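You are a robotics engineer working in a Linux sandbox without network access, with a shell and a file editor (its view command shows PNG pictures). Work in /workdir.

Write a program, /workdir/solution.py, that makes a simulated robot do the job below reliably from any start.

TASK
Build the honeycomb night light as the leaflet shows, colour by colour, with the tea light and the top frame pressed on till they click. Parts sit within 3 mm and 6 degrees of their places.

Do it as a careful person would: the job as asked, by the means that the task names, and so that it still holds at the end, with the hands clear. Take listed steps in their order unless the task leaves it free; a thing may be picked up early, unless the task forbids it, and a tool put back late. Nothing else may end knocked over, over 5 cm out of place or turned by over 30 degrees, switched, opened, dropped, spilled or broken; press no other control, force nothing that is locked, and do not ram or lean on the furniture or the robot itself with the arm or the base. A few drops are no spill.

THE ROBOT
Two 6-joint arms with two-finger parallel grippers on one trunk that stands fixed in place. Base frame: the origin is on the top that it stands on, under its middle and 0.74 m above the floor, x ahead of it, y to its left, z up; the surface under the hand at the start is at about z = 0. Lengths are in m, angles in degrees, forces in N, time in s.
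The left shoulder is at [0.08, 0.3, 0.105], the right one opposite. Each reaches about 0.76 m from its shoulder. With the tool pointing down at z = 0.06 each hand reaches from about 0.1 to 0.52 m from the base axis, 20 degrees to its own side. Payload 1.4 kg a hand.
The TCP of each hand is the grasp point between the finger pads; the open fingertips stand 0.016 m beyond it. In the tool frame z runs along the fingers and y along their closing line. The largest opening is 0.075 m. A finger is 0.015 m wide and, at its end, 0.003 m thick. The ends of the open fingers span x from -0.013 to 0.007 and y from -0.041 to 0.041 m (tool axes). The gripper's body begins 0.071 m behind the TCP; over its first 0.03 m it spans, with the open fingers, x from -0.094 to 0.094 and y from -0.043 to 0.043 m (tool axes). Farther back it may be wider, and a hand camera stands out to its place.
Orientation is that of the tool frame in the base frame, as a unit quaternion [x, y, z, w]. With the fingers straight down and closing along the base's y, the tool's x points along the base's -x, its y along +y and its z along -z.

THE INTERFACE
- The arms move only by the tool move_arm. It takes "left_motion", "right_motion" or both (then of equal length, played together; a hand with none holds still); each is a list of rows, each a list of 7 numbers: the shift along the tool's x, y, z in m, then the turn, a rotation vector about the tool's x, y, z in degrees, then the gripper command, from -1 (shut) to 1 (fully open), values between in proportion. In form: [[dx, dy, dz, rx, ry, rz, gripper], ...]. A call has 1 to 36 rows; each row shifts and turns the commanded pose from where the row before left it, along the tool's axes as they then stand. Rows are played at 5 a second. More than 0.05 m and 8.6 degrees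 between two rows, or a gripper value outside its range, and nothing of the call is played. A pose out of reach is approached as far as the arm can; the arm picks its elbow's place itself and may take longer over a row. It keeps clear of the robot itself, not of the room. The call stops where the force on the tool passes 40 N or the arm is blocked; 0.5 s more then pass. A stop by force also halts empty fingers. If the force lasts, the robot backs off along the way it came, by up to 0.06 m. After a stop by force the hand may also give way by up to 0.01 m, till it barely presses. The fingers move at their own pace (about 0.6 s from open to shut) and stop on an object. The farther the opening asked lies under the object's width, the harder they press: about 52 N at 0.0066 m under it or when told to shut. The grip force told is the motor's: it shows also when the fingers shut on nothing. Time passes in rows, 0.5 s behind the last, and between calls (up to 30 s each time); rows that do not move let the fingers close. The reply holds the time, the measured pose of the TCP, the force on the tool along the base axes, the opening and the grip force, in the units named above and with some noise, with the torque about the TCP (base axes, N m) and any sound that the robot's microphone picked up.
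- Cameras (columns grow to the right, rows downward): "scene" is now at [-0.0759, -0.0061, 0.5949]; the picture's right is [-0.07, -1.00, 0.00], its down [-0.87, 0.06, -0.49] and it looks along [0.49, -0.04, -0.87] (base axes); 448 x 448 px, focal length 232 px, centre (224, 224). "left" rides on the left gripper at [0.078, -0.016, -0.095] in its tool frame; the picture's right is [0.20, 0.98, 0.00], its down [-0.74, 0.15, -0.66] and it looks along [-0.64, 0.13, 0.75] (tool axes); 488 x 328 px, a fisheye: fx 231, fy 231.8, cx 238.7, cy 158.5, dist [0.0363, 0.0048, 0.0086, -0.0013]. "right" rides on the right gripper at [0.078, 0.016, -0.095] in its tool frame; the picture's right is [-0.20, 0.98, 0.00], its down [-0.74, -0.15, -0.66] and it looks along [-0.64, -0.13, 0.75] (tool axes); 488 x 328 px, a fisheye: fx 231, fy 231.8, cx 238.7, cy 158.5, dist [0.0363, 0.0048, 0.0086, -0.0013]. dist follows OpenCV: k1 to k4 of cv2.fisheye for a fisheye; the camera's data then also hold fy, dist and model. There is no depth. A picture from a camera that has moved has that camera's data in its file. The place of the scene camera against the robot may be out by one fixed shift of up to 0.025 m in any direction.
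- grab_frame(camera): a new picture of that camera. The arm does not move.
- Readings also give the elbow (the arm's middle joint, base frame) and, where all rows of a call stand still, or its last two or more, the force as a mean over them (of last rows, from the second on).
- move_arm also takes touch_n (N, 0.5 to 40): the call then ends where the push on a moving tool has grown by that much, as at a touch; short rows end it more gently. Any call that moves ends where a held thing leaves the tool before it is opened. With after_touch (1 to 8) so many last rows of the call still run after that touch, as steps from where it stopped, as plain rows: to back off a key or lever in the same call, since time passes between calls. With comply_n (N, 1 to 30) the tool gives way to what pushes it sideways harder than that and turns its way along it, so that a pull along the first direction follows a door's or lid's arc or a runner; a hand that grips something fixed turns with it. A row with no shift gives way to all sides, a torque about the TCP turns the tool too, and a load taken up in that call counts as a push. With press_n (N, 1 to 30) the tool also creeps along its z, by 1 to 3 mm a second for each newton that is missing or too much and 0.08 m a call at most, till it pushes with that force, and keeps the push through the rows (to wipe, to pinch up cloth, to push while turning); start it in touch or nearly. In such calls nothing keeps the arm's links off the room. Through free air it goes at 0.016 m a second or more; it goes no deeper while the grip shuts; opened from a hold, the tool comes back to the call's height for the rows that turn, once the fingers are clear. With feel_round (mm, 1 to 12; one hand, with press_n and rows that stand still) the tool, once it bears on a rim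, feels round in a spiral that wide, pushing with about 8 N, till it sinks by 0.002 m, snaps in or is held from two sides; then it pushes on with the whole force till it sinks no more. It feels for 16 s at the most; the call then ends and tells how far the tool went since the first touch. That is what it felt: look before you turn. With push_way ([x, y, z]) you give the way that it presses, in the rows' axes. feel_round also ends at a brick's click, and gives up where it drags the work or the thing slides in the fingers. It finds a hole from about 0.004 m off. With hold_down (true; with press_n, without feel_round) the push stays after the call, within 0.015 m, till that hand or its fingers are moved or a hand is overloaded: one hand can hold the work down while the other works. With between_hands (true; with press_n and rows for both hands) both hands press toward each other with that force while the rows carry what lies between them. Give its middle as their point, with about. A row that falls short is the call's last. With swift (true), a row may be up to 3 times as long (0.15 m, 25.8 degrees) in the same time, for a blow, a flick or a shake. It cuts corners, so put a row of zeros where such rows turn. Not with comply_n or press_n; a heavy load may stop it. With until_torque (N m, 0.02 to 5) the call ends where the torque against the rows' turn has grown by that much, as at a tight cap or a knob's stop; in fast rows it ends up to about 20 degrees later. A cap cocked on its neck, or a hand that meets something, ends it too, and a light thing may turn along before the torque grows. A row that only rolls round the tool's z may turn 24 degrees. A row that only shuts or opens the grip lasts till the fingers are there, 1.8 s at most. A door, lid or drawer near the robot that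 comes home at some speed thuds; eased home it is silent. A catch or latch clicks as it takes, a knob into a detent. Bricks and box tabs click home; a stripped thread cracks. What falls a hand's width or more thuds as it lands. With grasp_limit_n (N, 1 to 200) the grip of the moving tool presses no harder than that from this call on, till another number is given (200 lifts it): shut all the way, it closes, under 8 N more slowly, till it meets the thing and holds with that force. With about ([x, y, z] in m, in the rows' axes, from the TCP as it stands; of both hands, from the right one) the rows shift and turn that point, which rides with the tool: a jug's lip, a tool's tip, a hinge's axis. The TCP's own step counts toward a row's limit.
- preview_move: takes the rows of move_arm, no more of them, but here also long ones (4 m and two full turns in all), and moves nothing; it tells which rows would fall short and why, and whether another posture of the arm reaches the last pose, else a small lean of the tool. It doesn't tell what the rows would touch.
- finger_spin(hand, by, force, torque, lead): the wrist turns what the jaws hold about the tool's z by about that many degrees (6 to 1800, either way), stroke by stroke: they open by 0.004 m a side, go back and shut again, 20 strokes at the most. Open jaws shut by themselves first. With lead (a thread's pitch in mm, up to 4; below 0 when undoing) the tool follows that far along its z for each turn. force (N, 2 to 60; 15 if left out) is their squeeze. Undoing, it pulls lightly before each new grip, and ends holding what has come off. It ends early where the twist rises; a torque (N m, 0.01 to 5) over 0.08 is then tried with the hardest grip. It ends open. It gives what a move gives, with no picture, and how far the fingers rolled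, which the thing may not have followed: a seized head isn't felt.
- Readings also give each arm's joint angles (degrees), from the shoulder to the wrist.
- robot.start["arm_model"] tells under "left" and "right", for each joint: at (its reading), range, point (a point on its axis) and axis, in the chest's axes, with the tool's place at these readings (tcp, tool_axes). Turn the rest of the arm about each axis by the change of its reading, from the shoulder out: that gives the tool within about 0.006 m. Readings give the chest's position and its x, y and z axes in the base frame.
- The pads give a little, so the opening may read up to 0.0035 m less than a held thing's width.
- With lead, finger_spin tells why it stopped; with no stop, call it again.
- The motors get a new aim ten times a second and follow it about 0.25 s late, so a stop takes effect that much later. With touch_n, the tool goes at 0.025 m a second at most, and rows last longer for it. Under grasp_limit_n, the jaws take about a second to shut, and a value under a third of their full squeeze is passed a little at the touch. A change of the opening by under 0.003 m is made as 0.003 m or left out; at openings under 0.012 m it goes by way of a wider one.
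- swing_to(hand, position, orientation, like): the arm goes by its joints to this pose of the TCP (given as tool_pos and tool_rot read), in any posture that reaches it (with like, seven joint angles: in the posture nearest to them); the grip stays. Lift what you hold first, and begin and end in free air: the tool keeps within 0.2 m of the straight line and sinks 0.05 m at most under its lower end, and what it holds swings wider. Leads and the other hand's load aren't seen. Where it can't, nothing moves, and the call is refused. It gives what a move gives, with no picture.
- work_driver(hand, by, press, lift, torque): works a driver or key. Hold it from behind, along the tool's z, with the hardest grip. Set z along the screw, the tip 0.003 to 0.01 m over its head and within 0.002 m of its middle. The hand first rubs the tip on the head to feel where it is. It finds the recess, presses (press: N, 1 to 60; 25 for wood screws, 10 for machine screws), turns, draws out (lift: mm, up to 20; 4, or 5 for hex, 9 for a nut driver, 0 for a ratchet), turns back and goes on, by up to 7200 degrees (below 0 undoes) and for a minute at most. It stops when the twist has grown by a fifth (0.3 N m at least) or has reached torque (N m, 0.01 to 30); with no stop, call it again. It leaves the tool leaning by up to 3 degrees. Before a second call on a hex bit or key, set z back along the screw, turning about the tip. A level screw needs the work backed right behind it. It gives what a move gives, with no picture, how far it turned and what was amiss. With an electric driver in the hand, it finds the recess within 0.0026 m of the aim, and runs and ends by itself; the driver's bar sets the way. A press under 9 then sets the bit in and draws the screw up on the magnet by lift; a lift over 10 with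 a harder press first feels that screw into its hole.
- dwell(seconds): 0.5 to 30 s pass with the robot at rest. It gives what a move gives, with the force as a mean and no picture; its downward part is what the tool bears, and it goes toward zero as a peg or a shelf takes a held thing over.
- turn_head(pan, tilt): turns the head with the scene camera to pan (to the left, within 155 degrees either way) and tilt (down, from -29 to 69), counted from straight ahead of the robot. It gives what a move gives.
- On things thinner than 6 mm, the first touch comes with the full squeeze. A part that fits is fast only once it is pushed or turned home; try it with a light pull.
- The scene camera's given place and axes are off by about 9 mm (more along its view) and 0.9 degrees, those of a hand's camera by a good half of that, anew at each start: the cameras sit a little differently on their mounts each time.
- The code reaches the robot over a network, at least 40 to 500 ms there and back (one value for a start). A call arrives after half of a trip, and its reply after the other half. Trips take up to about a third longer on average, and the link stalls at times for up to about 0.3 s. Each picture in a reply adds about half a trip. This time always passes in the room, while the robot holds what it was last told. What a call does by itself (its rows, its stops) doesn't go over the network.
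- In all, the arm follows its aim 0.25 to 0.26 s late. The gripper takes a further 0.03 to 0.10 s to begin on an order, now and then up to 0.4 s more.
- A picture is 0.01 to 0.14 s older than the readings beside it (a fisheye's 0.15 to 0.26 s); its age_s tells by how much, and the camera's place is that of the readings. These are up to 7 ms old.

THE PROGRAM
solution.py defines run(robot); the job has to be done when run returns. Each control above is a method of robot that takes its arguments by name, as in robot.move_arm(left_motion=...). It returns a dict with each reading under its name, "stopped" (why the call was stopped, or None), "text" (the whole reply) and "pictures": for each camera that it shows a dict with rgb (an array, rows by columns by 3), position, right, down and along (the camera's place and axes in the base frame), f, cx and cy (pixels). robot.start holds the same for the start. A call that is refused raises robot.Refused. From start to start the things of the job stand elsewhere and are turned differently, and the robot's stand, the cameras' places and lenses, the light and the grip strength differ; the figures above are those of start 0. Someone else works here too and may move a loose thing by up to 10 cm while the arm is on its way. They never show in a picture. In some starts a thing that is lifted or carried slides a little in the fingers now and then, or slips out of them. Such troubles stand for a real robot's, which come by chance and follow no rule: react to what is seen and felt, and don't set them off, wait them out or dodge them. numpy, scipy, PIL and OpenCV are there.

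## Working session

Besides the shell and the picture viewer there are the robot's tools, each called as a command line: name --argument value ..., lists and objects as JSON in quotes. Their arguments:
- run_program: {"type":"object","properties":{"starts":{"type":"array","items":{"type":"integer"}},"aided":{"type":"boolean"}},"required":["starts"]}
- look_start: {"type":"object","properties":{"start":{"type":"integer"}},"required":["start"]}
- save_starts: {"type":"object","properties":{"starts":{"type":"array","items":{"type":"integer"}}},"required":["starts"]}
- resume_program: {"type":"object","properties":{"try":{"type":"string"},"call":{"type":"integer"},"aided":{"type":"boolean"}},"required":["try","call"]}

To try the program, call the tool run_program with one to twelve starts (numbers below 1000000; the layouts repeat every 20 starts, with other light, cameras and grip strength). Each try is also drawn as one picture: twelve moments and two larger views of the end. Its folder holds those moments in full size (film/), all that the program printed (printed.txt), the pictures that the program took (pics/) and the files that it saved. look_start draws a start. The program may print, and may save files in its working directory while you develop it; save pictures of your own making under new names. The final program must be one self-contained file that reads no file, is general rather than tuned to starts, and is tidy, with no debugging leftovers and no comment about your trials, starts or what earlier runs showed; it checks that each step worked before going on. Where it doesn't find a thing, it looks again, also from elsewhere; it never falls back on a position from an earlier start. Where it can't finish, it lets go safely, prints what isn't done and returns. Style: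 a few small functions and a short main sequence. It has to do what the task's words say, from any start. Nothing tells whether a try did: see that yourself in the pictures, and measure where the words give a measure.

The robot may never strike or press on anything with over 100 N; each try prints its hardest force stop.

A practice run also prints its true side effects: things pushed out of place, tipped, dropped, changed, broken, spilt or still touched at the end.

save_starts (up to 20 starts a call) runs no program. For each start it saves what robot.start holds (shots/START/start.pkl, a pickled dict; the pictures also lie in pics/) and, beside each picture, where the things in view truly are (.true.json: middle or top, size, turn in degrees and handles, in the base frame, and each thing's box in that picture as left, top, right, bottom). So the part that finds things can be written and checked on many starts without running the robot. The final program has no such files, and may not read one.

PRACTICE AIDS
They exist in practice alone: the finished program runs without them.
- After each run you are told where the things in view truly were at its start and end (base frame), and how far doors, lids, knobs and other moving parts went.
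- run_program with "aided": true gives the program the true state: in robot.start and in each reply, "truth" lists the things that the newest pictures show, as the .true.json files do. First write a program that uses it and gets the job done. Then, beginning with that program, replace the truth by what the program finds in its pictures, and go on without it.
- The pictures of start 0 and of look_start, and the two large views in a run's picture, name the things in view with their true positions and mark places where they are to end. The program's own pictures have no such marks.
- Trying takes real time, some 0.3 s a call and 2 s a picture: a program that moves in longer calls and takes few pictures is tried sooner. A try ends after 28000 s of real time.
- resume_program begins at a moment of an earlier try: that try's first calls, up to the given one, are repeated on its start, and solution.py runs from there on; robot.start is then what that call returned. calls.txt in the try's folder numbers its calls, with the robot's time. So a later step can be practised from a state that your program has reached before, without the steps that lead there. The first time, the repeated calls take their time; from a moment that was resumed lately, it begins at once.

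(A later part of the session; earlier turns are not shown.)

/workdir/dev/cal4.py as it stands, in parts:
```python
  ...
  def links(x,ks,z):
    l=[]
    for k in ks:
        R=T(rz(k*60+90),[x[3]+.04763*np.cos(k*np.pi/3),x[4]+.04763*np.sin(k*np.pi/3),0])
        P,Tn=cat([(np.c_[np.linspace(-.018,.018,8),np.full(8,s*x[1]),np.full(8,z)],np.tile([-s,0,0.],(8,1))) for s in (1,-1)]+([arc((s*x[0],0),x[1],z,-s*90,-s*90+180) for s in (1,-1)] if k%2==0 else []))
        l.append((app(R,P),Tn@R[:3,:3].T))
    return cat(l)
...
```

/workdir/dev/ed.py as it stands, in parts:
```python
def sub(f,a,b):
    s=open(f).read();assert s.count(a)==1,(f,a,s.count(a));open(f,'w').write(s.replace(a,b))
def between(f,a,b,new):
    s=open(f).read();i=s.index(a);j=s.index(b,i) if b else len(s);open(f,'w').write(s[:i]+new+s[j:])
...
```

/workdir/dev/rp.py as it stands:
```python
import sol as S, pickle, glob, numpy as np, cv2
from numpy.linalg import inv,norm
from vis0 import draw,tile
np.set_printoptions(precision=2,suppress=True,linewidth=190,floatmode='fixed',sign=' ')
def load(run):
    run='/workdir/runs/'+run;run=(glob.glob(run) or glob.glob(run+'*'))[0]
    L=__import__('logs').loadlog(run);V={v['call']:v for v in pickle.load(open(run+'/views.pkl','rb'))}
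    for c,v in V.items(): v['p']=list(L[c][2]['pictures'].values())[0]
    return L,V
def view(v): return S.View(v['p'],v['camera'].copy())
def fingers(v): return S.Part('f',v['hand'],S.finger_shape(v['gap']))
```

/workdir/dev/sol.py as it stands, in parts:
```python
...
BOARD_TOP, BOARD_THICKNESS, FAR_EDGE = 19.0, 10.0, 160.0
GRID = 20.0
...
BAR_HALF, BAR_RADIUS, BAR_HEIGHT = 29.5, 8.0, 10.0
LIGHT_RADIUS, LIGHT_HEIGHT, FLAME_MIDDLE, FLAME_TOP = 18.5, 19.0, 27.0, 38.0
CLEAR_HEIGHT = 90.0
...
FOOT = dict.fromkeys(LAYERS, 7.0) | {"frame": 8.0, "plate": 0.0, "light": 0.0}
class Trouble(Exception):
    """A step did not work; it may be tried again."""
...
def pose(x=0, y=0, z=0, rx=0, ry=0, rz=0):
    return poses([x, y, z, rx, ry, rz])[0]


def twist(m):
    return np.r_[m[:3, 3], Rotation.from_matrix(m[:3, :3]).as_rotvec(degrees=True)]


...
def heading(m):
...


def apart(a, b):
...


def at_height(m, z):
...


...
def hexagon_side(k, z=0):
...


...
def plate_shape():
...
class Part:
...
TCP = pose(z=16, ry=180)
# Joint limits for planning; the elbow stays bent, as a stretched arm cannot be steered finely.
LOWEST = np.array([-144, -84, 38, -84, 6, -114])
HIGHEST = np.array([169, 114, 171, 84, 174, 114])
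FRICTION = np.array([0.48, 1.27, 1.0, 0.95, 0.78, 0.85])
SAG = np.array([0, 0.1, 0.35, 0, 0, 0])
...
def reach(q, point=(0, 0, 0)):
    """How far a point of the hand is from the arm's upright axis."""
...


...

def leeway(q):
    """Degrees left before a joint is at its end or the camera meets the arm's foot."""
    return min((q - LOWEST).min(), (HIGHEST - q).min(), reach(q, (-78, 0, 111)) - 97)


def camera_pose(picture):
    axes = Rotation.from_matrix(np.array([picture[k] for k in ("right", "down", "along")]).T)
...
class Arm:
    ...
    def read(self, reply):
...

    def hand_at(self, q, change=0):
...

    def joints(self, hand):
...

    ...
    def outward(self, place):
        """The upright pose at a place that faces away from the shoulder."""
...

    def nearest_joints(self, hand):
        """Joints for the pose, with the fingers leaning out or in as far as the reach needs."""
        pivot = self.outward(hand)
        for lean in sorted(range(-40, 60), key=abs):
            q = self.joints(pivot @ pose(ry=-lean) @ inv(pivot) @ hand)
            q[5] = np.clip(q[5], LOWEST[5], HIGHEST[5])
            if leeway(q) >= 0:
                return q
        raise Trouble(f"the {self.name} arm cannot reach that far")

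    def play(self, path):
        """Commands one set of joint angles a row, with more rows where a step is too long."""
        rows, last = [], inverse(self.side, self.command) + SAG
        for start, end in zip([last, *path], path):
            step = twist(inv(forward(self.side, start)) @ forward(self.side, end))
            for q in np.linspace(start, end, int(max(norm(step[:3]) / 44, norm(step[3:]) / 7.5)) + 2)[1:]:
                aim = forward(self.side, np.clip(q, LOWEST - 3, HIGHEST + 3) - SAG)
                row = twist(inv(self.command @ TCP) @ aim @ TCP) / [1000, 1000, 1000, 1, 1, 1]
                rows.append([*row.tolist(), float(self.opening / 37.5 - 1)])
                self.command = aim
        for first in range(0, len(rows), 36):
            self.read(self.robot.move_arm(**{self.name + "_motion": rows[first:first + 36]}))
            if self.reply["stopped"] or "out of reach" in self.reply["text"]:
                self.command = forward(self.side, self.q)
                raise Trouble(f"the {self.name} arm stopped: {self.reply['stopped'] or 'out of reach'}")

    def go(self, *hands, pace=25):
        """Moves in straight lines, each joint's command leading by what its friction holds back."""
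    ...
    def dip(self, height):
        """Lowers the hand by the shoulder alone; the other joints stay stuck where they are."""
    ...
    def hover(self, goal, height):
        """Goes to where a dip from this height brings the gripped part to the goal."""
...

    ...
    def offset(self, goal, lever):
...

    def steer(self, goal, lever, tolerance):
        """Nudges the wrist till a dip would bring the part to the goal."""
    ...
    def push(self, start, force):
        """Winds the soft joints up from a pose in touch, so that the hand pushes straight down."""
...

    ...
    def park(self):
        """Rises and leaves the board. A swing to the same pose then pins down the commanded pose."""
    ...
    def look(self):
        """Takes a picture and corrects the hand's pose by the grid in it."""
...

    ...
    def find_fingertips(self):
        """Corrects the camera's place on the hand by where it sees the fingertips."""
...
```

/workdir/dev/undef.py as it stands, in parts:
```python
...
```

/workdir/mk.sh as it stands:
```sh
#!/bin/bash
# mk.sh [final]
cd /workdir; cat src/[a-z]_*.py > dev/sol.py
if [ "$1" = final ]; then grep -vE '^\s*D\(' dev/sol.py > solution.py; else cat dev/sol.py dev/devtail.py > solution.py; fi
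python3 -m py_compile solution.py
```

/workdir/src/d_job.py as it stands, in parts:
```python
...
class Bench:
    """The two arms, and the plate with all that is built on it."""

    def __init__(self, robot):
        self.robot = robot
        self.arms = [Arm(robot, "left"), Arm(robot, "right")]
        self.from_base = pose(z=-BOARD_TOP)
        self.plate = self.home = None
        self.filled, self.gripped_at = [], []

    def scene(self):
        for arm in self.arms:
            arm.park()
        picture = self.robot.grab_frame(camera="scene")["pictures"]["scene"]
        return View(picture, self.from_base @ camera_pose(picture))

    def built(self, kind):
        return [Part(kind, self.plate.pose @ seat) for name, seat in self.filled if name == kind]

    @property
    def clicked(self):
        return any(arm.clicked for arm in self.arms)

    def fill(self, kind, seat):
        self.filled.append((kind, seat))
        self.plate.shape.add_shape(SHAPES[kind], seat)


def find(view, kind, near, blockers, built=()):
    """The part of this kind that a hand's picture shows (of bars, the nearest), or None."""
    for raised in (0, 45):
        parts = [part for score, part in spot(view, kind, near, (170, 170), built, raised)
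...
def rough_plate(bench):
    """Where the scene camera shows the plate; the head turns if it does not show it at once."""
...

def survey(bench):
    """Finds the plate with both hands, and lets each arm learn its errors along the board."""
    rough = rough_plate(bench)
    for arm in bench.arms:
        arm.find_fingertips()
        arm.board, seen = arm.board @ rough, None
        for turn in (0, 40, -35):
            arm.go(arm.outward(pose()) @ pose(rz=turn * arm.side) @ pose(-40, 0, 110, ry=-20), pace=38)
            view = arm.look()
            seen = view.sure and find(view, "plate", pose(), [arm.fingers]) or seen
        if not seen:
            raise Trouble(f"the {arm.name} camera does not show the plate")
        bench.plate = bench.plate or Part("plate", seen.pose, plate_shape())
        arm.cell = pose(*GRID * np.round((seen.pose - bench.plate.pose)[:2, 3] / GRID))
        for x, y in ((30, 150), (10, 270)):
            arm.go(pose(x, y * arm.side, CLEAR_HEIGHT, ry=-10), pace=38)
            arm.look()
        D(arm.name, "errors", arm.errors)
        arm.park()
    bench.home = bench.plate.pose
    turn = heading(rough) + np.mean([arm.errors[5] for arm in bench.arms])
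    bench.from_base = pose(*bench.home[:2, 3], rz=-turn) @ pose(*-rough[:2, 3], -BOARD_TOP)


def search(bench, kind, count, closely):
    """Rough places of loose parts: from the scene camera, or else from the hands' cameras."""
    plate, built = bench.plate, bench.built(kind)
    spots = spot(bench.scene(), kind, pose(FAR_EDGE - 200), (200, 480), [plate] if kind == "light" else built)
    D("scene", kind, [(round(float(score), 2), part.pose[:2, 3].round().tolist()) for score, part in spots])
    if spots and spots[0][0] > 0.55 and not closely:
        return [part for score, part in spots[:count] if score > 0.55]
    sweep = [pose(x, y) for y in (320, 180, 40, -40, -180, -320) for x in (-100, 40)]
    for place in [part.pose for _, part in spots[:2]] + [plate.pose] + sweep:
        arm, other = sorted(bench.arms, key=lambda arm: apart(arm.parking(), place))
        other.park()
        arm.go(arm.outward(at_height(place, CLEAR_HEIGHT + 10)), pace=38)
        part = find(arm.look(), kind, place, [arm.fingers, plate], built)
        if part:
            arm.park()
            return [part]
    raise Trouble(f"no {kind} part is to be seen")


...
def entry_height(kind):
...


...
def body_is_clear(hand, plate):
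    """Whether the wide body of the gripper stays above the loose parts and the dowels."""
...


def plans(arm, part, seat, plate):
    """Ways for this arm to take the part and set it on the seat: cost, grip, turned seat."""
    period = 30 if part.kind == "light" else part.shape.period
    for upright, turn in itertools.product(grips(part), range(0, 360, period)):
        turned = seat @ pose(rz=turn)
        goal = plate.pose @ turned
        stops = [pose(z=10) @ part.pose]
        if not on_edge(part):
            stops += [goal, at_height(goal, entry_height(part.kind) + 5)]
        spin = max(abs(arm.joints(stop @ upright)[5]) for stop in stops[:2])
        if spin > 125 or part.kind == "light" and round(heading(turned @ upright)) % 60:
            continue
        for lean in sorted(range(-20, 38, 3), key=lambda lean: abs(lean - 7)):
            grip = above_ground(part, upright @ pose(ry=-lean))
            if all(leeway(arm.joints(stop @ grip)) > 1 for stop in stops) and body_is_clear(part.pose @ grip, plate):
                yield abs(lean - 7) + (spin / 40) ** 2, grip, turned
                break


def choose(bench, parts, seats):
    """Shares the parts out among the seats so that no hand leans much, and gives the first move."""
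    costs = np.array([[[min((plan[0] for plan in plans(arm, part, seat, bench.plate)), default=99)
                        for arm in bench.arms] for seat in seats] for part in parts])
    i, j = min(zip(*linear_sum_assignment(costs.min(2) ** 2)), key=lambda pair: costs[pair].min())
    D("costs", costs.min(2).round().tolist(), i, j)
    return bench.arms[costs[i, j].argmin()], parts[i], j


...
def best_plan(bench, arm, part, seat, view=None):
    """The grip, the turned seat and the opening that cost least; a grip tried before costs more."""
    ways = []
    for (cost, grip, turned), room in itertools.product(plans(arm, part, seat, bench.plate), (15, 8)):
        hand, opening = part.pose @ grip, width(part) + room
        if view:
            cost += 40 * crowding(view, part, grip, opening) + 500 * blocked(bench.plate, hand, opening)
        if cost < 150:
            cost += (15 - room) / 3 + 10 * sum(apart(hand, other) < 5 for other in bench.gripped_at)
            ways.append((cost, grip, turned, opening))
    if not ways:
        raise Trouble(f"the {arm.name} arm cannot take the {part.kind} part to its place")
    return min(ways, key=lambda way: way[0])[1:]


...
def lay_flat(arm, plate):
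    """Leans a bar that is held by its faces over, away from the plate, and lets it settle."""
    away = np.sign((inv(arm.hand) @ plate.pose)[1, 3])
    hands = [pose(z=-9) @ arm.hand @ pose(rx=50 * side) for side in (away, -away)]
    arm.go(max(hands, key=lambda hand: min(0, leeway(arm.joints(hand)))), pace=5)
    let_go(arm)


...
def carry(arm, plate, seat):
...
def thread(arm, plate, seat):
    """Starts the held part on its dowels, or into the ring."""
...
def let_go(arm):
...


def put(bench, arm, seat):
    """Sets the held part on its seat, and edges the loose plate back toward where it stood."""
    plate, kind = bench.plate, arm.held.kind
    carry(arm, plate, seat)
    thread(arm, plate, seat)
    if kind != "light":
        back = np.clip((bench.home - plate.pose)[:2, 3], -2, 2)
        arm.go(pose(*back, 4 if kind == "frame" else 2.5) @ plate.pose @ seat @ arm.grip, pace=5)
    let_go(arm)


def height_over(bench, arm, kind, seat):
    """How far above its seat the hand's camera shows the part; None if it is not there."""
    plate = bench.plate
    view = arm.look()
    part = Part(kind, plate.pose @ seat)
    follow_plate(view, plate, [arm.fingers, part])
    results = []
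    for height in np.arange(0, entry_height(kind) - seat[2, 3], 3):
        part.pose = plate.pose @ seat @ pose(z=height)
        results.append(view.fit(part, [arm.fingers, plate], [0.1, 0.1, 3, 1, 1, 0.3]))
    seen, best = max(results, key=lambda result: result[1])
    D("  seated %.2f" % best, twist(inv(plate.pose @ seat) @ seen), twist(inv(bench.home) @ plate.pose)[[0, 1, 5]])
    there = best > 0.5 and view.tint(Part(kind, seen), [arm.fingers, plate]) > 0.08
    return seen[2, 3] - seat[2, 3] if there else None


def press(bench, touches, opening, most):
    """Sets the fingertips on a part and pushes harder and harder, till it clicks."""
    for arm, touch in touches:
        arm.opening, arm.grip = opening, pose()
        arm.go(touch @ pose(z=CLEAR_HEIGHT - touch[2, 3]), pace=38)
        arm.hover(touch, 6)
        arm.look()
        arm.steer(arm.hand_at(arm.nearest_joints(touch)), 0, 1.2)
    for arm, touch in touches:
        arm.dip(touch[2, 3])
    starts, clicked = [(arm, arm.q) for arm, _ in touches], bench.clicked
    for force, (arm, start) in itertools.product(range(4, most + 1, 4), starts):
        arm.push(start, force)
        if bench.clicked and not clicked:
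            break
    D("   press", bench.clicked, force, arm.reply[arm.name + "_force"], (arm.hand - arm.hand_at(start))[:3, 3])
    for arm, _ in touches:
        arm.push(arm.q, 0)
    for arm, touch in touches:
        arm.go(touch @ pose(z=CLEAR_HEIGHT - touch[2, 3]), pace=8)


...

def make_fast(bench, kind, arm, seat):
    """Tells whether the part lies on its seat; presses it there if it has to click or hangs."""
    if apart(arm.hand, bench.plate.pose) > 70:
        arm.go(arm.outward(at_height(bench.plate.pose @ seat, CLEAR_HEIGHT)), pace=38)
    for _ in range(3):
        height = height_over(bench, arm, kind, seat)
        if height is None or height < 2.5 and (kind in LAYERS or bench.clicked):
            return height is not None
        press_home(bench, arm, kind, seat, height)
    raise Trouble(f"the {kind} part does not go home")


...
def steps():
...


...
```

```bash
cd /workdir && cp -r src src_v4 && cat dev/ed.py && PYTHONPATH=dev:$PYTHONPATH python3 - <<'E'
from ed import *
sub(C,'''# Joint limits for planning; the elbow stays bent, as a stretched arm cannot be steered finely.
LOWEST = np.array([-144, -84, 38, -84, 6, -114])
HIGHEST = np.array([169, 114, 171, 84, 174, 114])
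''','''# Joint limits; the elbow stays bent, as a stretched arm cannot be steered finely.
LOWEST = np.array([-147, -87, 35, -87, 3, -117])
HIGHEST = np.array([172, 117, 174, 87, 177, 117])
MARGIN = np.array([3, 3, 9, 6, 3, 3])
''')
sub(C,'''def leeway(q):
    """Degrees left before a joint is at its end or the camera meets the arm's foot."""
    return min((q - LOWEST).min(), (HIGHEST - q).min(), reach(q, (-78, 0, 111)) - 97)


''','')
sub(C,'''    def nearest_joints(self, hand):''','''    @property
    def limits(self):
        """The readings between which each joint keeps off its ends, as read and in truth."""
        offsets = np.split(self.errors, 3)[1]
        return LOWEST + MARGIN - offsets.clip(max=0), HIGHEST - MARGIN - offsets.clip(min=0)

    def leeway(self, q):
        """Degrees left before a joint is at its limit or the camera meets the arm's foot."""
        lowest, highest = self.limits
        return min((q - lowest).min(), (highest - q).min(), reach(q, (-78, 0, 111)) - 97)

    def nearest_joints(self, hand):''')
sub(C,'''            q[5] = np.clip(q[5], LOWEST[5], HIGHEST[5])
            if leeway(q) >= 0:''','''            q[5] = np.clip(q, *self.limits)[5]
            if self.leeway(q) >= 0:''')
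sub(C,'np.clip(q, LOWEST - 3, HIGHEST + 3)','np.clip(q, LOWEST, HIGHEST)')
sub(J,'min(0, leeway(arm.joints(hand)))','min(0, arm.leeway(arm.joints(hand)))')
between(J,'def survey(bench):','def search(bench','''def tour(arm):
    """Lets the arm learn its errors along the board. Gives the plate's pose as it sees it."""
    seen = None
    for turn in (0, 40, -35):
        arm.go(arm.outward(pose()) @ pose(rz=turn * arm.side) @ pose(-40, 0, 110, ry=-20), pace=38)
        view = arm.look()
        seen = view.sure and find(view, "plate", pose(), [arm.fingers]) or seen
    if not seen:
        raise Trouble(f"the {arm.name} camera does not show the plate")
    for x, y in ((30, 150), (10, 270)):
        arm.go(pose(x, y * arm.side, CLEAR_HEIGHT, ry=-10), pace=38)
        arm.look()
    D(arm.name, "errors", arm.errors)
    arm.park()
    return seen.pose


def survey(bench):
    """Ties the three cameras together by the plate, and does so again if it is moved meanwhile."""
    first = rough = rough_plate(bench)
    for arm in bench.arms:
        arm.find_fingertips()
        arm.board = arm.board @ first
    for _ in range(3):
        left, right = map(tour, bench.arms)
        before, rough = rough, rough_plate(bench)
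        D("rough", twist(before), twist(rough))
        if apart(before, rough) < 7:
            break
    bench.arms[1].cell = pose(*GRID * np.round((right - left)[:2, 3] / GRID))
    turn = heading(first) + np.mean([arm.errors[5] for arm in bench.arms])
    bench.from_base = pose(*left[:2, 3], rz=-turn) @ pose(*-rough[:2, 3], -BOARD_TOP)
    bench.plate, bench.home = Part("plate", left, plate_shape()), pose(*(bench.from_base @ first)[:2, 3])


''')
sub(J,'''def plans(arm, part, seat, plate):''','''def plans(bench, arm, part, seat):''')
sub(J,'''    period = 30 if part.kind == "light" else part.shape.period
''','''    plate, period = bench.plate, 30 if part.kind == "light" else part.shape.period
''')
sub(J,'stops += [goal, at_height(goal, entry_height(part.kind) + 5)]','stops += [goal, at_height(goal, entry_height(part.kind) + 5), bench.home @ turned]')
sub(J,'''            if all(leeway(arm.joints(stop @ grip)) > 1 for stop in stops) and body_is_clear(part.pose @ grip, plate):''','''            reachable = all(arm.leeway(arm.joints(stop @ grip)) > 1 for stop in stops)
            if reachable and body_is_clear(part.pose @ grip, plate):''')
sub(J,'plans(arm, part, seat, bench.plate)), default','plans(bench, arm, part, seat)), default')
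sub(J,'plans(arm, part, seat, bench.plate), (15','plans(bench, arm, part, seat), (15')
between(J,'def put(bench, arm, seat):','def height_over','''def put(bench, arm, seat):
    """Sets the held part on its seat, and draws the loose plate back to its place by the dowels."""
    plate, kind = bench.plate, arm.held.kind
    carry(arm, plate, seat)
    thread(arm, plate, seat)
    if kind != "light":
        hand = pose(z=4 if kind == "frame" else 2.5) @ seat @ arm.grip
        arm.go(pose(*np.clip((bench.home - plate.pose)[:2, 3], -2, 2)) @ plate.pose @ hand, pace=5)
        if apart(plate.pose, bench.home) > 15:
            arm.go(bench.home @ hand, pace=5)
            plate.pose = bench.home
    let_go(arm)


''')
between(J,'def press(bench, touches','def make_fast','''def poise(arm, touch, opening):
    """Brings the fingertips right over the spot that they are to press."""
    arm.opening, arm.grip = opening, pose()
    for _ in range(3):
        arm.go(touch @ pose(z=CLEAR_HEIGHT - touch[2, 3]), pace=38)
        arm.hover(touch, 10)
        arm.look()
        leaning = arm.hand_at(arm.nearest_joints(touch))
        arm.steer(leaning, 0, 1.2)
        if arm.offset(leaning, 0) < 2.5:
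            return
    raise Trouble(f"the {arm.name} fingers do not line up for pressing")


def press(bench, touches, opening, most):
    """Sets the fingertips on a part and pushes harder and harder, till it clicks or they slide."""
    for arm, touch in touches:
        poise(arm, touch, opening)
    for arm, touch in touches:
        arm.dip(touch[2, 3])
    starts, clicked = [(arm, arm.q) for arm, _ in touches], bench.clicked
    for force, (arm, start) in itertools.product(range(4, most + 1, 4), starts):
        arm.push(start, force)
        if bench.clicked and not clicked or norm((arm.hand - arm.hand_at(start))[:3, 3]) > 10:
            break
    D("   press", bench.clicked, force, arm.reply[arm.name + "_force"], (arm.hand - arm.hand_at(start))[:3, 3], [a.hand_at(s)[2, 3] - t[2, 3] for (a, s), (_, t) in zip(starts, touches)])
    for arm, _ in touches:
        arm.push(arm.q, 0)
    for arm, touch in touches:
        arm.go(touch @ pose(z=CLEAR_HEIGHT - touch[2, 3]), pace=8)


def press_home(bench, arm, kind, seat, height):
    """One hand presses beside the flame or across a bar; the frame needs both, on opposite links."""
    if kind == "frame":
        top = seat[2, 3] + height + BAR_HEIGHT
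        left = bench.plate.pose @ hexagon_side(2, top) @ pose(rz=180) @ pose(rx=-18)
        right = bench.plate.pose @ hexagon_side(5, top - BAR_HEIGHT / 2) @ pose(rx=18)
        arm.park()
        press(bench, list(zip(bench.arms, (left, right))), 3, 32)
    elif kind == "light":
        press(bench, [(arm, arm.outward(bench.plate.pose @ seat @ pose(z=height + LIGHT_HEIGHT)))], 21, 32)
    else:
        touches = [bench.plate.pose @ seat @ pose(z=BAR_HEIGHT, rz=turn) for turn in (90, -90)]
        press(bench, [(arm, min(touches, key=lambda touch: abs(arm.joints(touch)[5])))], 3, 8)


''')
E
./mk.sh; python3 dev/undef.py | grep -v "unused local"; grep -n "def search(bench\|def height_over\|def make_fast" src/d_job.py
cat > dev/t21.py <<'E'
"""feasibility of the plans over layouts"""
from rp import *
import json,re,sys
S.D=lambda *a:None
def errs(n,h):
    for f in glob.glob('runs/02[02]_*/dbg.txt')+glob.glob('runs/015_*/dbg.txt'):
        if int(f.split('start')[1].split('/')[0])%20==n: return np.array(re.search(h+r' errors \[(.*?)\]',open(f).read()).group(1).split(),float)
P={'blue':[(-58,175),(52,-125),(52,275)],'green':[(52,125),(-58,225),(-58,-175)],'yellow':[(-58,275),(52,-175),(52,175)],'red':[(-58,-125),(52,225),(-58,125)],'light':[(-20,335)],'frame':[(0,-288)]}
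def trial(x,y,h,E,shift=(0,0)):
    class R: start=pickle.load(open('shots/0/start.pkl','rb'))
    b=S.Bench(R);b.plate=S.Part('plate',S.pose(*shift),S.plate_shape());b.home=S.pose()
    for a,e in zip(b.arms,E): a.board=S.pose(x,y,19,rz=h);a.errors=np.r_[np.zeros(6),e[6:]]
    out=''
    for kind,seats in S.steps():
        parts=[S.Part(kind,S.pose(*p,S.FOOT[kind])) for p in P[kind]]
        while seats:
            arm,part,j=S.choose(b,parts,seats)
            try: g=S.best_plan(b,arm,part,seats[j])[0];out+=' %s%.0f'%(arm.name[0],np.degrees(np.arccos(g[2,2])))
            except S.Trouble: out+=' XXX'
            parts.remove(part);seats.pop(j)
            if kind!='light': b.plate.pose=b.home
    return out
if __name__=='__main__':
  for n in range(20):
    T=json.load(open(f'shots/{n}/pics/000_scene.true.json'))['things'][0];x,y=np.array(T['centre'][:2])*1000;h=[v for k,v in T.items() if 'turn' in k or 'yaw' in k][0]+90
    print(n,'%.0f %.0f %.0f'%(x,y,h),trial(x,y,h,[errs(n,'left'),errs(n,'right')]),flush=True)
E
time python3 dev/t21.py
```

```text
def sub(f,a,b):
    s=open(f).read();assert s.count(a)==1,(f,a,s.count(a));open(f,'w').write(s.replace(a,b))
def between(f,a,b,new):
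    s=open(f).read();i=s.index(a);j=s.index(b,i) if b else len(s);open(f,'w').write(s[:i]+new+s[j:])
A,B,C,J=['/workdir/src/'+n+'.py' for n in ('a_geometry','b_vision','c_arm','d_job')]
unused {'run'}
long lines []
91:def search(bench, kind, count, closely):
377:def height_over(bench, arm, kind, seat):
440:def make_fast(bench, kind, arm, seat):
0 304 -29 3  l7 r7 l10 l10 r7 l7 l7 r7 l10 l10 l7 r7 l7 r7
1 343 5 -1  l7 l7 r7 l13 l7 r7 l7 l7 r7 l13 l7 l7 r7 r7
2 296 -177 1  r16 r7 r7 r16 r7 r7 r7 r7 r7 r7 r7 r7 r7 r7
3 368 -13 -1  l7 l7 l13 r16 r7 l7 l10 l7 l13 r16 r7 l7 l10 r7
4 344 -74 -5  l10 r7 r10 l19 r7 l13 l13 r7 l19 l25 r7 r7 l13 r7
5 359 -33 2  l7 l7 l13 r13 r7 l7 l10 l7 l13 r13 r7 l7 l10 r7
6 341 -40 -2  l7 r7 l7 l13 l7 r7 l7 r7 l7 l13 l7 r7 l7 r7
7 348 -29 -3  l7 l7 r10 l13 l7 r7 l7 l7 r10 l13 l7 r7 l7 r7
8 355 -44 2  l7 r7 l7 r16 r7 l10 l10 l7 r13 l16 r7 r7 l10 r7
9 339 -25 -3  l7 l7 l10 r10 l7 r7 l7 l7 l10 r10 l7 r7 l7 r7
10 306 -65 -1  l7 r7 r7 l7 r7 l7 l7 r7 l7 l13 l7 r7 l7 r7
11 300 -25 -3  l7 l7 r7 l7 l7 r7 l7 l7 r7 l7 l7 r7 l7 r7
12 301 19 2  l7 l7 r7 l7 l7 l7 r7 l7 r7 l1 l7 l7 r7 r7
13 356 -42 -3  l7 l7 r10 l16 r7 l7 l10 l7 r10 l16 r7 l7 l10 r7
14 360 -49 -1  l7 r10 l10 l19 r7 l10 l10 r10 l10 l19 r7 r7 l10 r7
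15 340 7 -1  l7 l7 r7 l13 l7 r7 l7 l7 r7 l13 l7 r7 l7 r7
16 346 -46 1  l7 r7 l7 r13 r7 l10 l10 l7 r13 l16 r7 r7 l10 r7
17 344 -38 -3  l7 r7 l7 l13 r7 l7 l10 r7 l7 l13 r7 l7 l10 r7
18 339 -10 -1  l7 l7 l10 r10 l7 r7 l7 l7 l10 r10 l7 r7 l7 r7
19 362 -51 0  l7 r7 l10 r16 r7 l10 l10 r10 l10 l19 r7 r7 l10 r7
real	0m56.595s
user	0m56.217s
sys	0m0.139s
```

```bash
cd /workdir && cat > dev/t22.py <<'E'
from t21 import *
for n in (2,3,4,8,12,14,19):
    T=json.load(open(f'shots/{n}/pics/000_scene.true.json'))['things'][0];x,y=np.array(T['centre'][:2])*1000;h=[v for k,v in T.items() if 'turn' in k or 'yaw' in k][0]+90
    for sh in ((92,40),(92,-40),(-92,40),(-92,-40)):
        print(n,sh,trial(x,y,h,[errs(n,'left'),errs(n,'right')],sh)[:18],end=' | ',flush=True)
    print()
E
time python3 dev/t22.py; grep -h "size" -A4 shots/0/pics/000_scene.true.json | tail -8; python3 -c "
import json;T=json.load(open('/workdir/shots/0/pics/000_scene.true.json'))['things'];print(T[-1])"
```

```text
2 (92, 40)  r16 r7 r7 r16 r7  | 2 (92, -40)  r16 r7 r7 r16 r7  | 2 (-92, 40)  r16 r7 r7 r16 r7  | 2 (-92, -40)  r16 r7 r7 r16 r7  | 
3 (92, 40)  l16 l13 l13 r16 r | 3 (92, -40)  l25 r16 l13 l22 r | 3 (-92, 40)  l7 l7 l7 r16 r7 l | 3 (-92, -40)  l7 r7 l7 l13 r7 l | 
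4 (92, 40)  l22 r10 r7 l25 r7 | 4 (92, -40)  l31 r7 r10 l19 r7 | 4 (-92, 40)  l10 r7 r10 l19 r7 | 4 (-92, -40)  l10 r7 r10 l19 r7 | 
8 (92, 40)  l16 l16 r13 l16 r | 8 (92, -40)  l28 r13 l16 r16 r | 8 (-92, 40)  l7 r7 l7 l16 r7 l | 8 (-92, -40)  l7 r7 l7 r16 r7 l | 
12 (92, 40)  l7 l7 r7 l7 l7 l7 | 12 (92, -40)  l7 r7 l7 l7 l7 l7 | 12 (-92, 40)  l7 l7 l7 r7 l7 l7 | 12 (-92, -40)  l7 l7 l7 r7 l7 l7 | 
14 (92, 40)  l19 r16 l10 r19 r | 14 (92, -40)  l28 r10 l19 r19 r | 14 (-92, 40)  l7 r7 l10 l19 r7  | 14 (-92, -40)  l7 r7 l10 l19 r7  | 
19 (92, 40)  l19 r16 l10 r16 r | 19 (92, -40)  l31 r10 r16 l19 r | 19 (-92, 40)  l7 r7 l10 r16 r7  | 19 (-92, -40)  l7 r7 l10 r16 r7  | 
{"time_s": 0.0, "things": [{"name": "dowelled hexagon plate", "centre": [0.304, -0.029, 0.051], "size": [0.144, 0.125, 0.063], "yaw": -87.0, "tilt": 0, "foot_top_z": [0.019, 0.082], "box": [194, 171, 243, 219]}, {"name": "blue drilled bar", "centre": [0.238, 0.143, 0.031], "size": [0.075, 0.016, 0.01], "yaw": 3.0, "tilt": 0, "foot_top_z": [0.026, 0.036], "box": [152, 208, 160, 234]}, {"name": "blue drilled bar", "centre": [0.362, -0.152, 0.031], "size": [0.075, 0.016, 0.01], "yaw": 3.0, "tilt": 0, "foot_top_z": [0.026, 0.036], "box": [253, 168, 263, 189]}, {"name": "blue drilled bar", "centre": [0.343, 0.248, 0.031], "size": [0.075, 0.016, 0.01], "yaw": 3.0, "tilt": 0, "foot_top_z": [0.026, 0.036], "box": [117, 180, 126, 203]}, {"name": "green drilled bar", "centre": [0.35, 0.098, 0.031], "size": [0.075, 0.016, 0.01], "yaw": 3.0, "tilt": 0, "foot_top_z": [0.026, 0.036], "box": [171, 175, 177, 198]}, {"name": "green drilled bar", "centre": [0.236, 0.193, 0.031], "size": [0.075, 0.016, 0.01], "yaw": 3.0, "tilt": 0, "foot_top_z": [0.026, 0.036], "box": [133, 210, 141, 236]}, {"name": "green drilled bar", "centre":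 [0.254, -0.207, 0.031], "size": [0.075, 0.016, 0.01], "yaw": 3.0, "tilt": 0, "foot_top_z": [0.026, 0.036], "box": [278, 195, 289, 220]}, {"name": "yellow drilled bar", "centre": [0.234, 0.243, 0.031], "size": [0.075, 0.016, 0.01], "yaw": 3.0, "tilt": 0, "foot_top_z": [0.026, 0.036], "box": [113, 212, 123, 238]}, {"name": "yellow drilled bar", "centre": [0.364, -0.202, 0.031], "size": [0.075, 0.016, 0.01], "yaw": 3.0, "tilt": 0, "foot_top_z": [0.026, 0.036], "box": [269, 166, 280, 188]}, {"name": "yellow drilled bar", "centre": [0.348, 0.148, 0.031], "size": [0.075, 0.016, 0.01], "yaw": 3.0, "tilt": 0, "foot_top_z": [0.026, 0.036], "box": [153, 177, 160, 200]}, {"name": "red drilled bar", "centre": [0.252, -0.157, 0.031], "size": [0.075, 0.016, 0.01], "yaw": 3.0, "tilt": 0, "foot_top_z": [0.026, 0.036], "box": [260, 197, 271, 222]}, {"name": "red drilled bar", "centre": [0.346, 0.198, 0.031], "size": [0.075, 0.016, 0.01], "yaw": 3.0, "tilt": 0, "foot_top_z": [0.026, 0.036], "box": [135, 179, 143, 201]}, {"name": "red drilled bar", "centre": [0.24, 0.093, 0.031], "size": [0.075, 0.016, 0.01], "yaw": 3.0, "tilt": 0, "foot_top_z": [0.026, 0.036], "box": [171, 206, 178, 232]}, {"name": "battery tea light", "centre": [0.269, 0.304, 0.038], "size": [0.037, 0.037, 0.038], "yaw": -87.0, "tilt": 0, "foot_top_z": [0.019, 0.057], "box": [88, 208, 106, 223]}, {"name": "hexagon top frame", "centre": [0.317, -0.317, 0.032], "size": [0.127, 0.114, 0.01], "yaw": -87.0, "tilt": 0, "foot_top_z": [0.027, 0.037], "box": [294, 170, 338, 204]}, {"name": "black craft board", "centre": [0.304, -0.029, 0.014], "size": [0.74, 0.3, 0.027], "yaw": -87.0, "tilt": 0, "foot_top_z": [0.0, 0.027], "box": [80, 151, 351, 265]}]}
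{'name': 'black craft board', 'centre': [0.304, -0.029, 0.014], 'size': [0.74, 0.3, 0.027], 'yaw': -87.0, 'tilt': 0, 'foot_top_z': [0.0, 0.027], 'box': [80, 151, 351, 265]}
real	1m26.738s
user	1m26.704s
sys	0m0.070s
```

```bash
cd /workdir && sed -i "s/sh)\[:18\]/sh).count('XXX')/" dev/t22.py && python3 dev/t22.py
```

```text
2 (92, 40) 0 | 2 (92, -40) 0 | 2 (-92, 40) 0 | 2 (-92, -40) 0 | 
3 (92, 40) 0 | 3 (92, -40) 0 | 3 (-92, 40) 0 | 3 (-92, -40) 0 | 
4 (92, 40) 0 | 4 (92, -40) 0 | 4 (-92, 40) 0 | 4 (-92, -40) 0 | 
8 (92, 40) 0 | 8 (92, -40) 0 | 8 (-92, 40) 0 | 8 (-92, -40) 0 | 
12 (92, 40) 0 | 12 (92, -40) 0 | 12 (-92, 40) 0 | 12 (-92, -40) 0 | 
14 (92, 40) 0 | 14 (92, -40) 0 | 14 (-92, 40) 0 | 14 (-92, -40) 0 | 
19 (92, 40) 0 | 19 (92, -40) 0 | 19 (-92, 40) 0 | 19 (-92, -40) 0 | 
```

run_program --starts '[68,79,99,84,82,83]' --aided true

```text
start 68: the program ran to its end; ended at 816 s after 470 calls; force stops 0; side effects: none; picture: runs/023_start68/film.png
truly, at the start (base frame, m): dowelled hexagon plate middle [0.355, -0.044, 0.051], turned -88.0 degrees; blue drilled bar middle [0.291, 0.129, 0.031], turned 2.0 degrees; blue drilled bar middle [0.411, -0.167, 0.031], turned 2.0 degrees; blue drilled bar middle [0.397, 0.233, 0.031], turned 2.0 degrees; green drilled bar middle [0.402, 0.083, 0.031], turned 2.0 degrees; green drilled bar middle [0.289, 0.179, 0.031], turned 2.0 degrees; green drilled bar middle [0.303, -0.221, 0.031], turned 2.0 degrees; yellow drilled bar middle [0.287, 0.229, 0.031], turned 2.0 degrees; yellow drilled bar middle [0.413, -0.217, 0.031], turned 2.0 degrees; yellow drilled bar middle [0.401, 0.133, 0.031], turned 2.0 degrees; red drilled bar middle [0.301, -0.171, 0.031], turned 2.0 degrees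; red drilled bar middle [0.399, 0.183, 0.031], turned 2.0 degrees; red drilled bar middle [0.292, 0.079, 0.031], turned 2.0 degrees; battery tea light middle [0.323, 0.29, 0.038], turned -88.0 degrees; hexagon top frame middle [0.365, -0.332, 0.032], turned -88.0 degrees; black craft board middle [0.355, -0.044, 0.014], turned -88.0 degrees
truly, at the end (base frame, m): dowelled hexagon plate middle [0.354, -0.045, 0.051], turned -88.0 degrees; blue drilled bar middle [0.401, -0.043, 0.032], turned 92.0 degrees; blue drilled bar middle [0.331, -0.086, 0.032], turned -28.0 degrees; blue drilled bar middle [0.329, -0.004, 0.032], turned 32.0 degrees; green drilled bar middle [0.307, -0.046, 0.042], turned -88.0 degrees; green drilled bar middle [0.377, -0.003, 0.042], turned -28.0 degrees; green drilled bar middle [0.379, -0.085, 0.042], turned 32.0 degrees; yellow drilled bar middle [0.332, -0.087, 0.052], turned -28.0 degrees; yellow drilled bar middle [0.401, -0.043, 0.052], turned 92.0 degrees; yellow drilled bar middle [0.329, -0.004, 0.052], turned 32.0 degrees; red drilled bar middle [0.379, -0.085, 0.062], turned 32.0 degrees; red drilled bar middle [0.376, -0.003, 0.062], turned -28.0 degrees; red drilled bar middle [0.307, -0.047, 0.062], turned 92.0 degrees; battery tea light middle [0.354, -0.045, 0.046], turned -145.0 degrees; hexagon top frame middle [0.354, -0.045, 0.073], turned -88.0 degrees

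start 79: the program ran to its end; ended at 715 s after 470 calls; force stops 0; side effects: none; picture: runs/023_start79/film.png
truly, at the start (base frame, m): dowelled hexagon plate middle [0.362, -0.051, 0.051], turned -90.0 degrees; blue drilled bar middle [0.305, 0.124, 0.031], turned 0.0 degrees; blue drilled bar middle [0.413, -0.176, 0.031], turned 0.0 degrees; blue drilled bar middle [0.416, 0.224, 0.031], turned 0.0 degrees; green drilled bar middle [0.414, 0.074, 0.031], turned 0.0 degrees; green drilled bar middle [0.305, 0.174, 0.031], turned 0.0 degrees; green drilled bar middle [0.302, -0.226, 0.031], turned 0.0 degrees; yellow drilled bar middle [0.306, 0.224, 0.031], turned 0.0 degrees; yellow drilled bar middle [0.412, -0.226, 0.031], turned 0.0 degrees; yellow drilled bar middle [0.415, 0.124, 0.031], turned 0.0 degrees; red drilled bar middle [0.303, -0.176, 0.031], turned 0.0 degrees; red drilled bar middle [0.415, 0.174, 0.031], turned 0.0 degrees; red drilled bar middle [0.304, 0.074, 0.031], turned 0.0 degrees; battery tea light middle [0.344, 0.284, 0.038], turned -90.0 degrees; hexagon top frame middle [0.359, -0.339, 0.032], turned -90.0 degrees; black craft board middle [0.362, -0.051, 0.014], turned -90.0 degrees
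truly, at the end (base frame, m): dowelled hexagon plate middle [0.36, -0.051, 0.051], turned -91.0 degrees; blue drilled bar middle [0.337, -0.01, 0.032], turned 29.0 degrees; blue drilled bar middle [0.408, -0.051, 0.032], turned 89.0 degrees; blue drilled bar middle [0.336, -0.092, 0.032], turned -30.0 degrees; green drilled bar middle [0.313, -0.051, 0.042], turned -91.0 degrees; green drilled bar middle [0.385, -0.01, 0.042], turned -30.0 degrees; green drilled bar middle [0.384, -0.092, 0.042], turned 29.0 degrees; yellow drilled bar middle [0.336, -0.092, 0.052], turned -31.0 degrees; yellow drilled bar middle [0.408, -0.051, 0.052], turned 89.0 degrees; yellow drilled bar middle [0.337, -0.01, 0.052], turned 29.0 degrees; red drilled bar middle [0.384, -0.092, 0.062], turned 29.0 degrees; red drilled bar middle [0.385, -0.01, 0.062], turned -31.0 degrees; red drilled bar middle [0.313, -0.051, 0.062], turned -90.0 degrees; battery tea light middle [0.36, -0.051, 0.046], turned -148.0 degrees; hexagon top frame middle [0.36, -0.051, 0.073], turned -91.0 degrees

start 99: the program ran to its end; ended at 891 s after 541 calls; force stops 0; side effects: none; picture: runs/023_start99/film.png
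truly, at the start (base frame, m): dowelled hexagon plate middle [0.362, -0.051, 0.051], turned -90.0 degrees; blue drilled bar middle [0.305, 0.124, 0.031], turned 0.0 degrees; blue drilled bar middle [0.413, -0.176, 0.031], turned 0.0 degrees; blue drilled bar middle [0.416, 0.224, 0.031], turned 0.0 degrees; green drilled bar middle [0.414, 0.074, 0.031], turned 0.0 degrees; green drilled bar middle [0.305, 0.174, 0.031], turned 0.0 degrees; green drilled bar middle [0.302, -0.226, 0.031], turned 0.0 degrees; yellow drilled bar middle [0.306, 0.224, 0.031], turned 0.0 degrees; yellow drilled bar middle [0.412, -0.226, 0.031], turned 0.0 degrees; yellow drilled bar middle [0.415, 0.124, 0.031], turned 0.0 degrees; red drilled bar middle [0.303, -0.176, 0.031], turned 0.0 degrees; red drilled bar middle [0.415, 0.174, 0.031], turned 0.0 degrees; red drilled bar middle [0.304, 0.074, 0.031], turned 0.0 degrees; battery tea light middle [0.344, 0.284, 0.038], turned -90.0 degrees; hexagon top frame middle [0.359, -0.339, 0.032], turned -90.0 degrees; black craft board middle [0.362, -0.051, 0.014], turned -90.0 degrees
truly, at the end (base frame, m): dowelled hexagon plate middle [0.362, -0.051, 0.051], turned -89.0 degrees; blue drilled bar middle [0.338, -0.01, 0.032], turned 31.0 degrees; blue drilled bar middle [0.41, -0.05, 0.032], turned 91.0 degrees; blue drilled bar middle [0.339, -0.092, 0.032], turned -30.0 degrees; green drilled bar middle [0.315, -0.051, 0.042], turned -89.0 degrees; green drilled bar middle [0.385, -0.009, 0.042], turned -29.0 degrees; green drilled bar middle [0.386, -0.091, 0.042], turned 31.0 degrees; yellow drilled bar middle [0.338, -0.01, 0.052], turned 31.0 degrees; yellow drilled bar middle [0.41, -0.051, 0.052], turned 90.0 degrees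; yellow drilled bar middle [0.339, -0.093, 0.052], turned -29.0 degrees; red drilled bar middle [0.386, -0.092, 0.062], turned 31.0 degrees; red drilled bar middle [0.385, -0.01, 0.062], turned -29.0 degrees; red drilled bar middle [0.315, -0.052, 0.062], turned 91.0 degrees; battery tea light middle [0.362, -0.051, 0.046], turned -157.0 degrees; hexagon top frame middle [0.362, -0.051, 0.073], turned -90.0 degrees

start 84: the program ran to its end; ended at 813 s after 481 calls; force stops 0; side effects: none; picture: runs/023_start84/film.png
truly, at the start (base frame, m): dowelled hexagon plate middle [0.344, -0.074, 0.051], turned -95.0 degrees; blue drilled bar middle [0.302, 0.105, 0.031], turned -5.0 degrees; blue drilled bar middle [0.385, -0.204, 0.031], turned -5.0 degrees; blue drilled bar middle [0.421, 0.195, 0.031], turned -5.0 degrees; green drilled bar middle [0.408, 0.045, 0.031], turned -5.0 degrees; green drilled bar middle [0.307, 0.155, 0.031], turned -5.0 degrees; green drilled bar middle [0.271, -0.243, 0.031], turned -5.0 degrees; yellow drilled bar middle [0.312, 0.205, 0.031], turned -5.0 degrees; yellow drilled bar middle [0.38, -0.253, 0.031], turned -5.0 degrees; yellow drilled bar middle [0.412, 0.095, 0.031], turned -5.0 degrees; red drilled bar middle [0.275, -0.194, 0.031], turned -5.0 degrees; red drilled bar middle [0.417, 0.145, 0.031], turned -5.0 degrees; red drilled bar middle [0.298, 0.055, 0.031], turned -5.0 degrees; battery tea light middle [0.355, 0.261, 0.038], turned -95.0 degrees; hexagon top frame middle [0.318, -0.361, 0.032], turned -95.0 degrees; black craft board middle [0.344, -0.074, 0.014], turned -95.0 degrees
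truly, at the end (base frame, m): dowelled hexagon plate middle [0.343, -0.075, 0.051], turned -95.0 degrees; blue drilled bar middle [0.39, -0.079, 0.032], turned 84.0 degrees; blue drilled bar middle [0.323, -0.032, 0.032], turned 25.0 degrees; blue drilled bar middle [0.315, -0.113, 0.032], turned -35.0 degrees; green drilled bar middle [0.363, -0.118, 0.042], turned 24.0 degrees; green drilled bar middle [0.296, -0.071, 0.042], turned -95.0 degrees; green drilled bar middle [0.37, -0.036, 0.042], turned -36.0 degrees; yellow drilled bar middle [0.315, -0.114, 0.052], turned -35.0 degrees; yellow drilled bar middle [0.323, -0.031, 0.052], turned 24.0 degrees; yellow drilled bar middle [0.39, -0.08, 0.052], turned 84.0 degrees; red drilled bar middle [0.362, -0.118, 0.062], turned 24.0 degrees; red drilled bar middle [0.295, -0.07, 0.062], turned -95.0 degrees; red drilled bar middle [0.37, -0.036, 0.062], turned -36.0 degrees; battery tea light middle [0.343, -0.075, 0.046], turned -153.0 degrees; hexagon top frame middle [0.343, -0.075, 0.073], turned -96.0 degrees

start 82: the program ran to its end; ended at 776 s after 460 calls; force stops 0; side effects: none; picture: runs/023_start82/film.png
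truly, at the start (base frame, m): dowelled hexagon plate middle [0.296, -0.177, 0.051], turned -89.0 degrees; blue drilled bar middle [0.234, -0.003, 0.031], turned 1.0 degrees; blue drilled bar middle [0.35, -0.3, 0.031], turned 1.0 degrees; blue drilled bar middle [0.342, 0.099, 0.031], turned 1.0 degrees; green drilled bar middle [0.345, -0.051, 0.031], turned 1.0 degrees; green drilled bar middle [0.233, 0.047, 0.031], turned 1.0 degrees; green drilled bar middle [0.241, -0.353, 0.031], turned 1.0 degrees; yellow drilled bar middle [0.232, 0.097, 0.031], turned 1.0 degrees; yellow drilled bar middle [0.351, -0.35, 0.031], turned 1.0 degrees; yellow drilled bar middle [0.344, -0.001, 0.031], turned 1.0 degrees; red drilled bar middle [0.24, -0.303, 0.031], turned 1.0 degrees; red drilled bar middle [0.343, 0.049, 0.031], turned 1.0 degrees; red drilled bar middle [0.235, -0.053, 0.031], turned 1.0 degrees; battery tea light middle [0.268, 0.158, 0.038], turned -89.0 degrees; hexagon top frame middle [0.302, -0.465, 0.032], turned -89.0 degrees; black craft board middle [0.296, -0.177, 0.014], turned -89.0 degrees
truly, at the end (base frame, m): dowelled hexagon plate middle [0.294, -0.177, 0.051], turned -89.0 degrees; blue drilled bar middle [0.342, -0.176, 0.032], turned 91.0 degrees; blue drilled bar middle [0.27, -0.137, 0.032], turned 32.0 degrees; blue drilled bar middle [0.272, -0.219, 0.032], turned -29.0 degrees; green drilled bar middle [0.317, -0.135, 0.042], turned -29.0 degrees; green drilled bar middle [0.247, -0.178, 0.042], turned 91.0 degrees; green drilled bar middle [0.319, -0.218, 0.042], turned 31.0 degrees; yellow drilled bar middle [0.342, -0.176, 0.052], turned 91.0 degrees; yellow drilled bar middle [0.27, -0.136, 0.052], turned 31.0 degrees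; yellow drilled bar middle [0.272, -0.219, 0.052], turned -29.0 degrees; red drilled bar middle [0.319, -0.218, 0.062], turned 32.0 degrees; red drilled bar middle [0.247, -0.178, 0.062], turned 91.0 degrees; red drilled bar middle [0.318, -0.135, 0.062], turned -29.0 degrees; battery tea light middle [0.294, -0.177, 0.046], turned -141.0 degrees; hexagon top frame middle [0.294, -0.177, 0.073], turned -89.0 degrees; black craft board middle [0.296, -0.177, 0.014], turned -89.0 degrees

start 83: the program ran to its end; ended at 857 s after 485 calls; force stops 0; side effects: none; picture: runs/023_start83/film.png
truly, at the start (base frame, m): dowelled hexagon plate middle [0.368, -0.013, 0.051], turned -91.0 degrees; blue drilled bar middle [0.314, 0.164, 0.031], turned -1.0 degrees; blue drilled bar middle [0.417, -0.139, 0.031], turned -1.0 degrees; blue drilled bar middle [0.426, 0.261, 0.031], turned -1.0 degrees; green drilled bar middle [0.423, 0.111, 0.031], turned -1.0 degrees; green drilled bar middle [0.315, 0.214, 0.031], turned -1.0 degrees; green drilled bar middle [0.306, -0.186, 0.031], turned -1.0 degrees; yellow drilled bar middle [0.316, 0.264, 0.031], turned -1.0 degrees; yellow drilled bar middle [0.416, -0.189, 0.031], turned -1.0 degrees; yellow drilled bar middle [0.424, 0.161, 0.031], turned -1.0 degrees; red drilled bar middle [0.307, -0.136, 0.031], turned -1.0 degrees; red drilled bar middle [0.425, 0.211, 0.031], turned -1.0 degrees; red drilled bar middle [0.313, 0.114, 0.031], turned -1.0 degrees; battery tea light middle [0.355, 0.323, 0.038], turned -91.0 degrees; hexagon top frame middle [0.362, -0.301, 0.032], turned -91.0 degrees; black craft board middle [0.368, -0.013, 0.014], turned -91.0 degrees
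truly, at the end (base frame, m): dowelled hexagon plate middle [0.366, -0.013, 0.051], turned -91.0 degrees; blue drilled bar middle [0.344, 0.028, 0.032], turned 29.0 degrees; blue drilled bar middle [0.414, -0.014, 0.032], turned 89.0 degrees; blue drilled bar middle [0.342, -0.054, 0.032], turned -31.0 degrees; green drilled bar middle [0.319, -0.012, 0.042], turned -91.0 degrees; green drilled bar middle [0.391, 0.027, 0.042], turned -31.0 degrees; green drilled bar middle [0.389, -0.055, 0.042], turned 29.0 degrees; yellow drilled bar middle [0.344, 0.028, 0.052], turned 29.0 degrees; yellow drilled bar middle [0.414, -0.014, 0.052], turned 89.0 degrees; yellow drilled bar middle [0.342, -0.054, 0.052], turned -31.0 degrees; red drilled bar middle [0.389, -0.055, 0.062], turned 29.0 degrees; red drilled bar middle [0.391, 0.028, 0.062], turned -31.0 degrees; red drilled bar middle [0.319, -0.013, 0.062], turned -91.0 degrees; battery tea light middle [0.366, -0.013, 0.046], turned -159.0 degrees; hexagon top frame middle [0.366, -0.013, 0.073], turned -91.0 degrees
```

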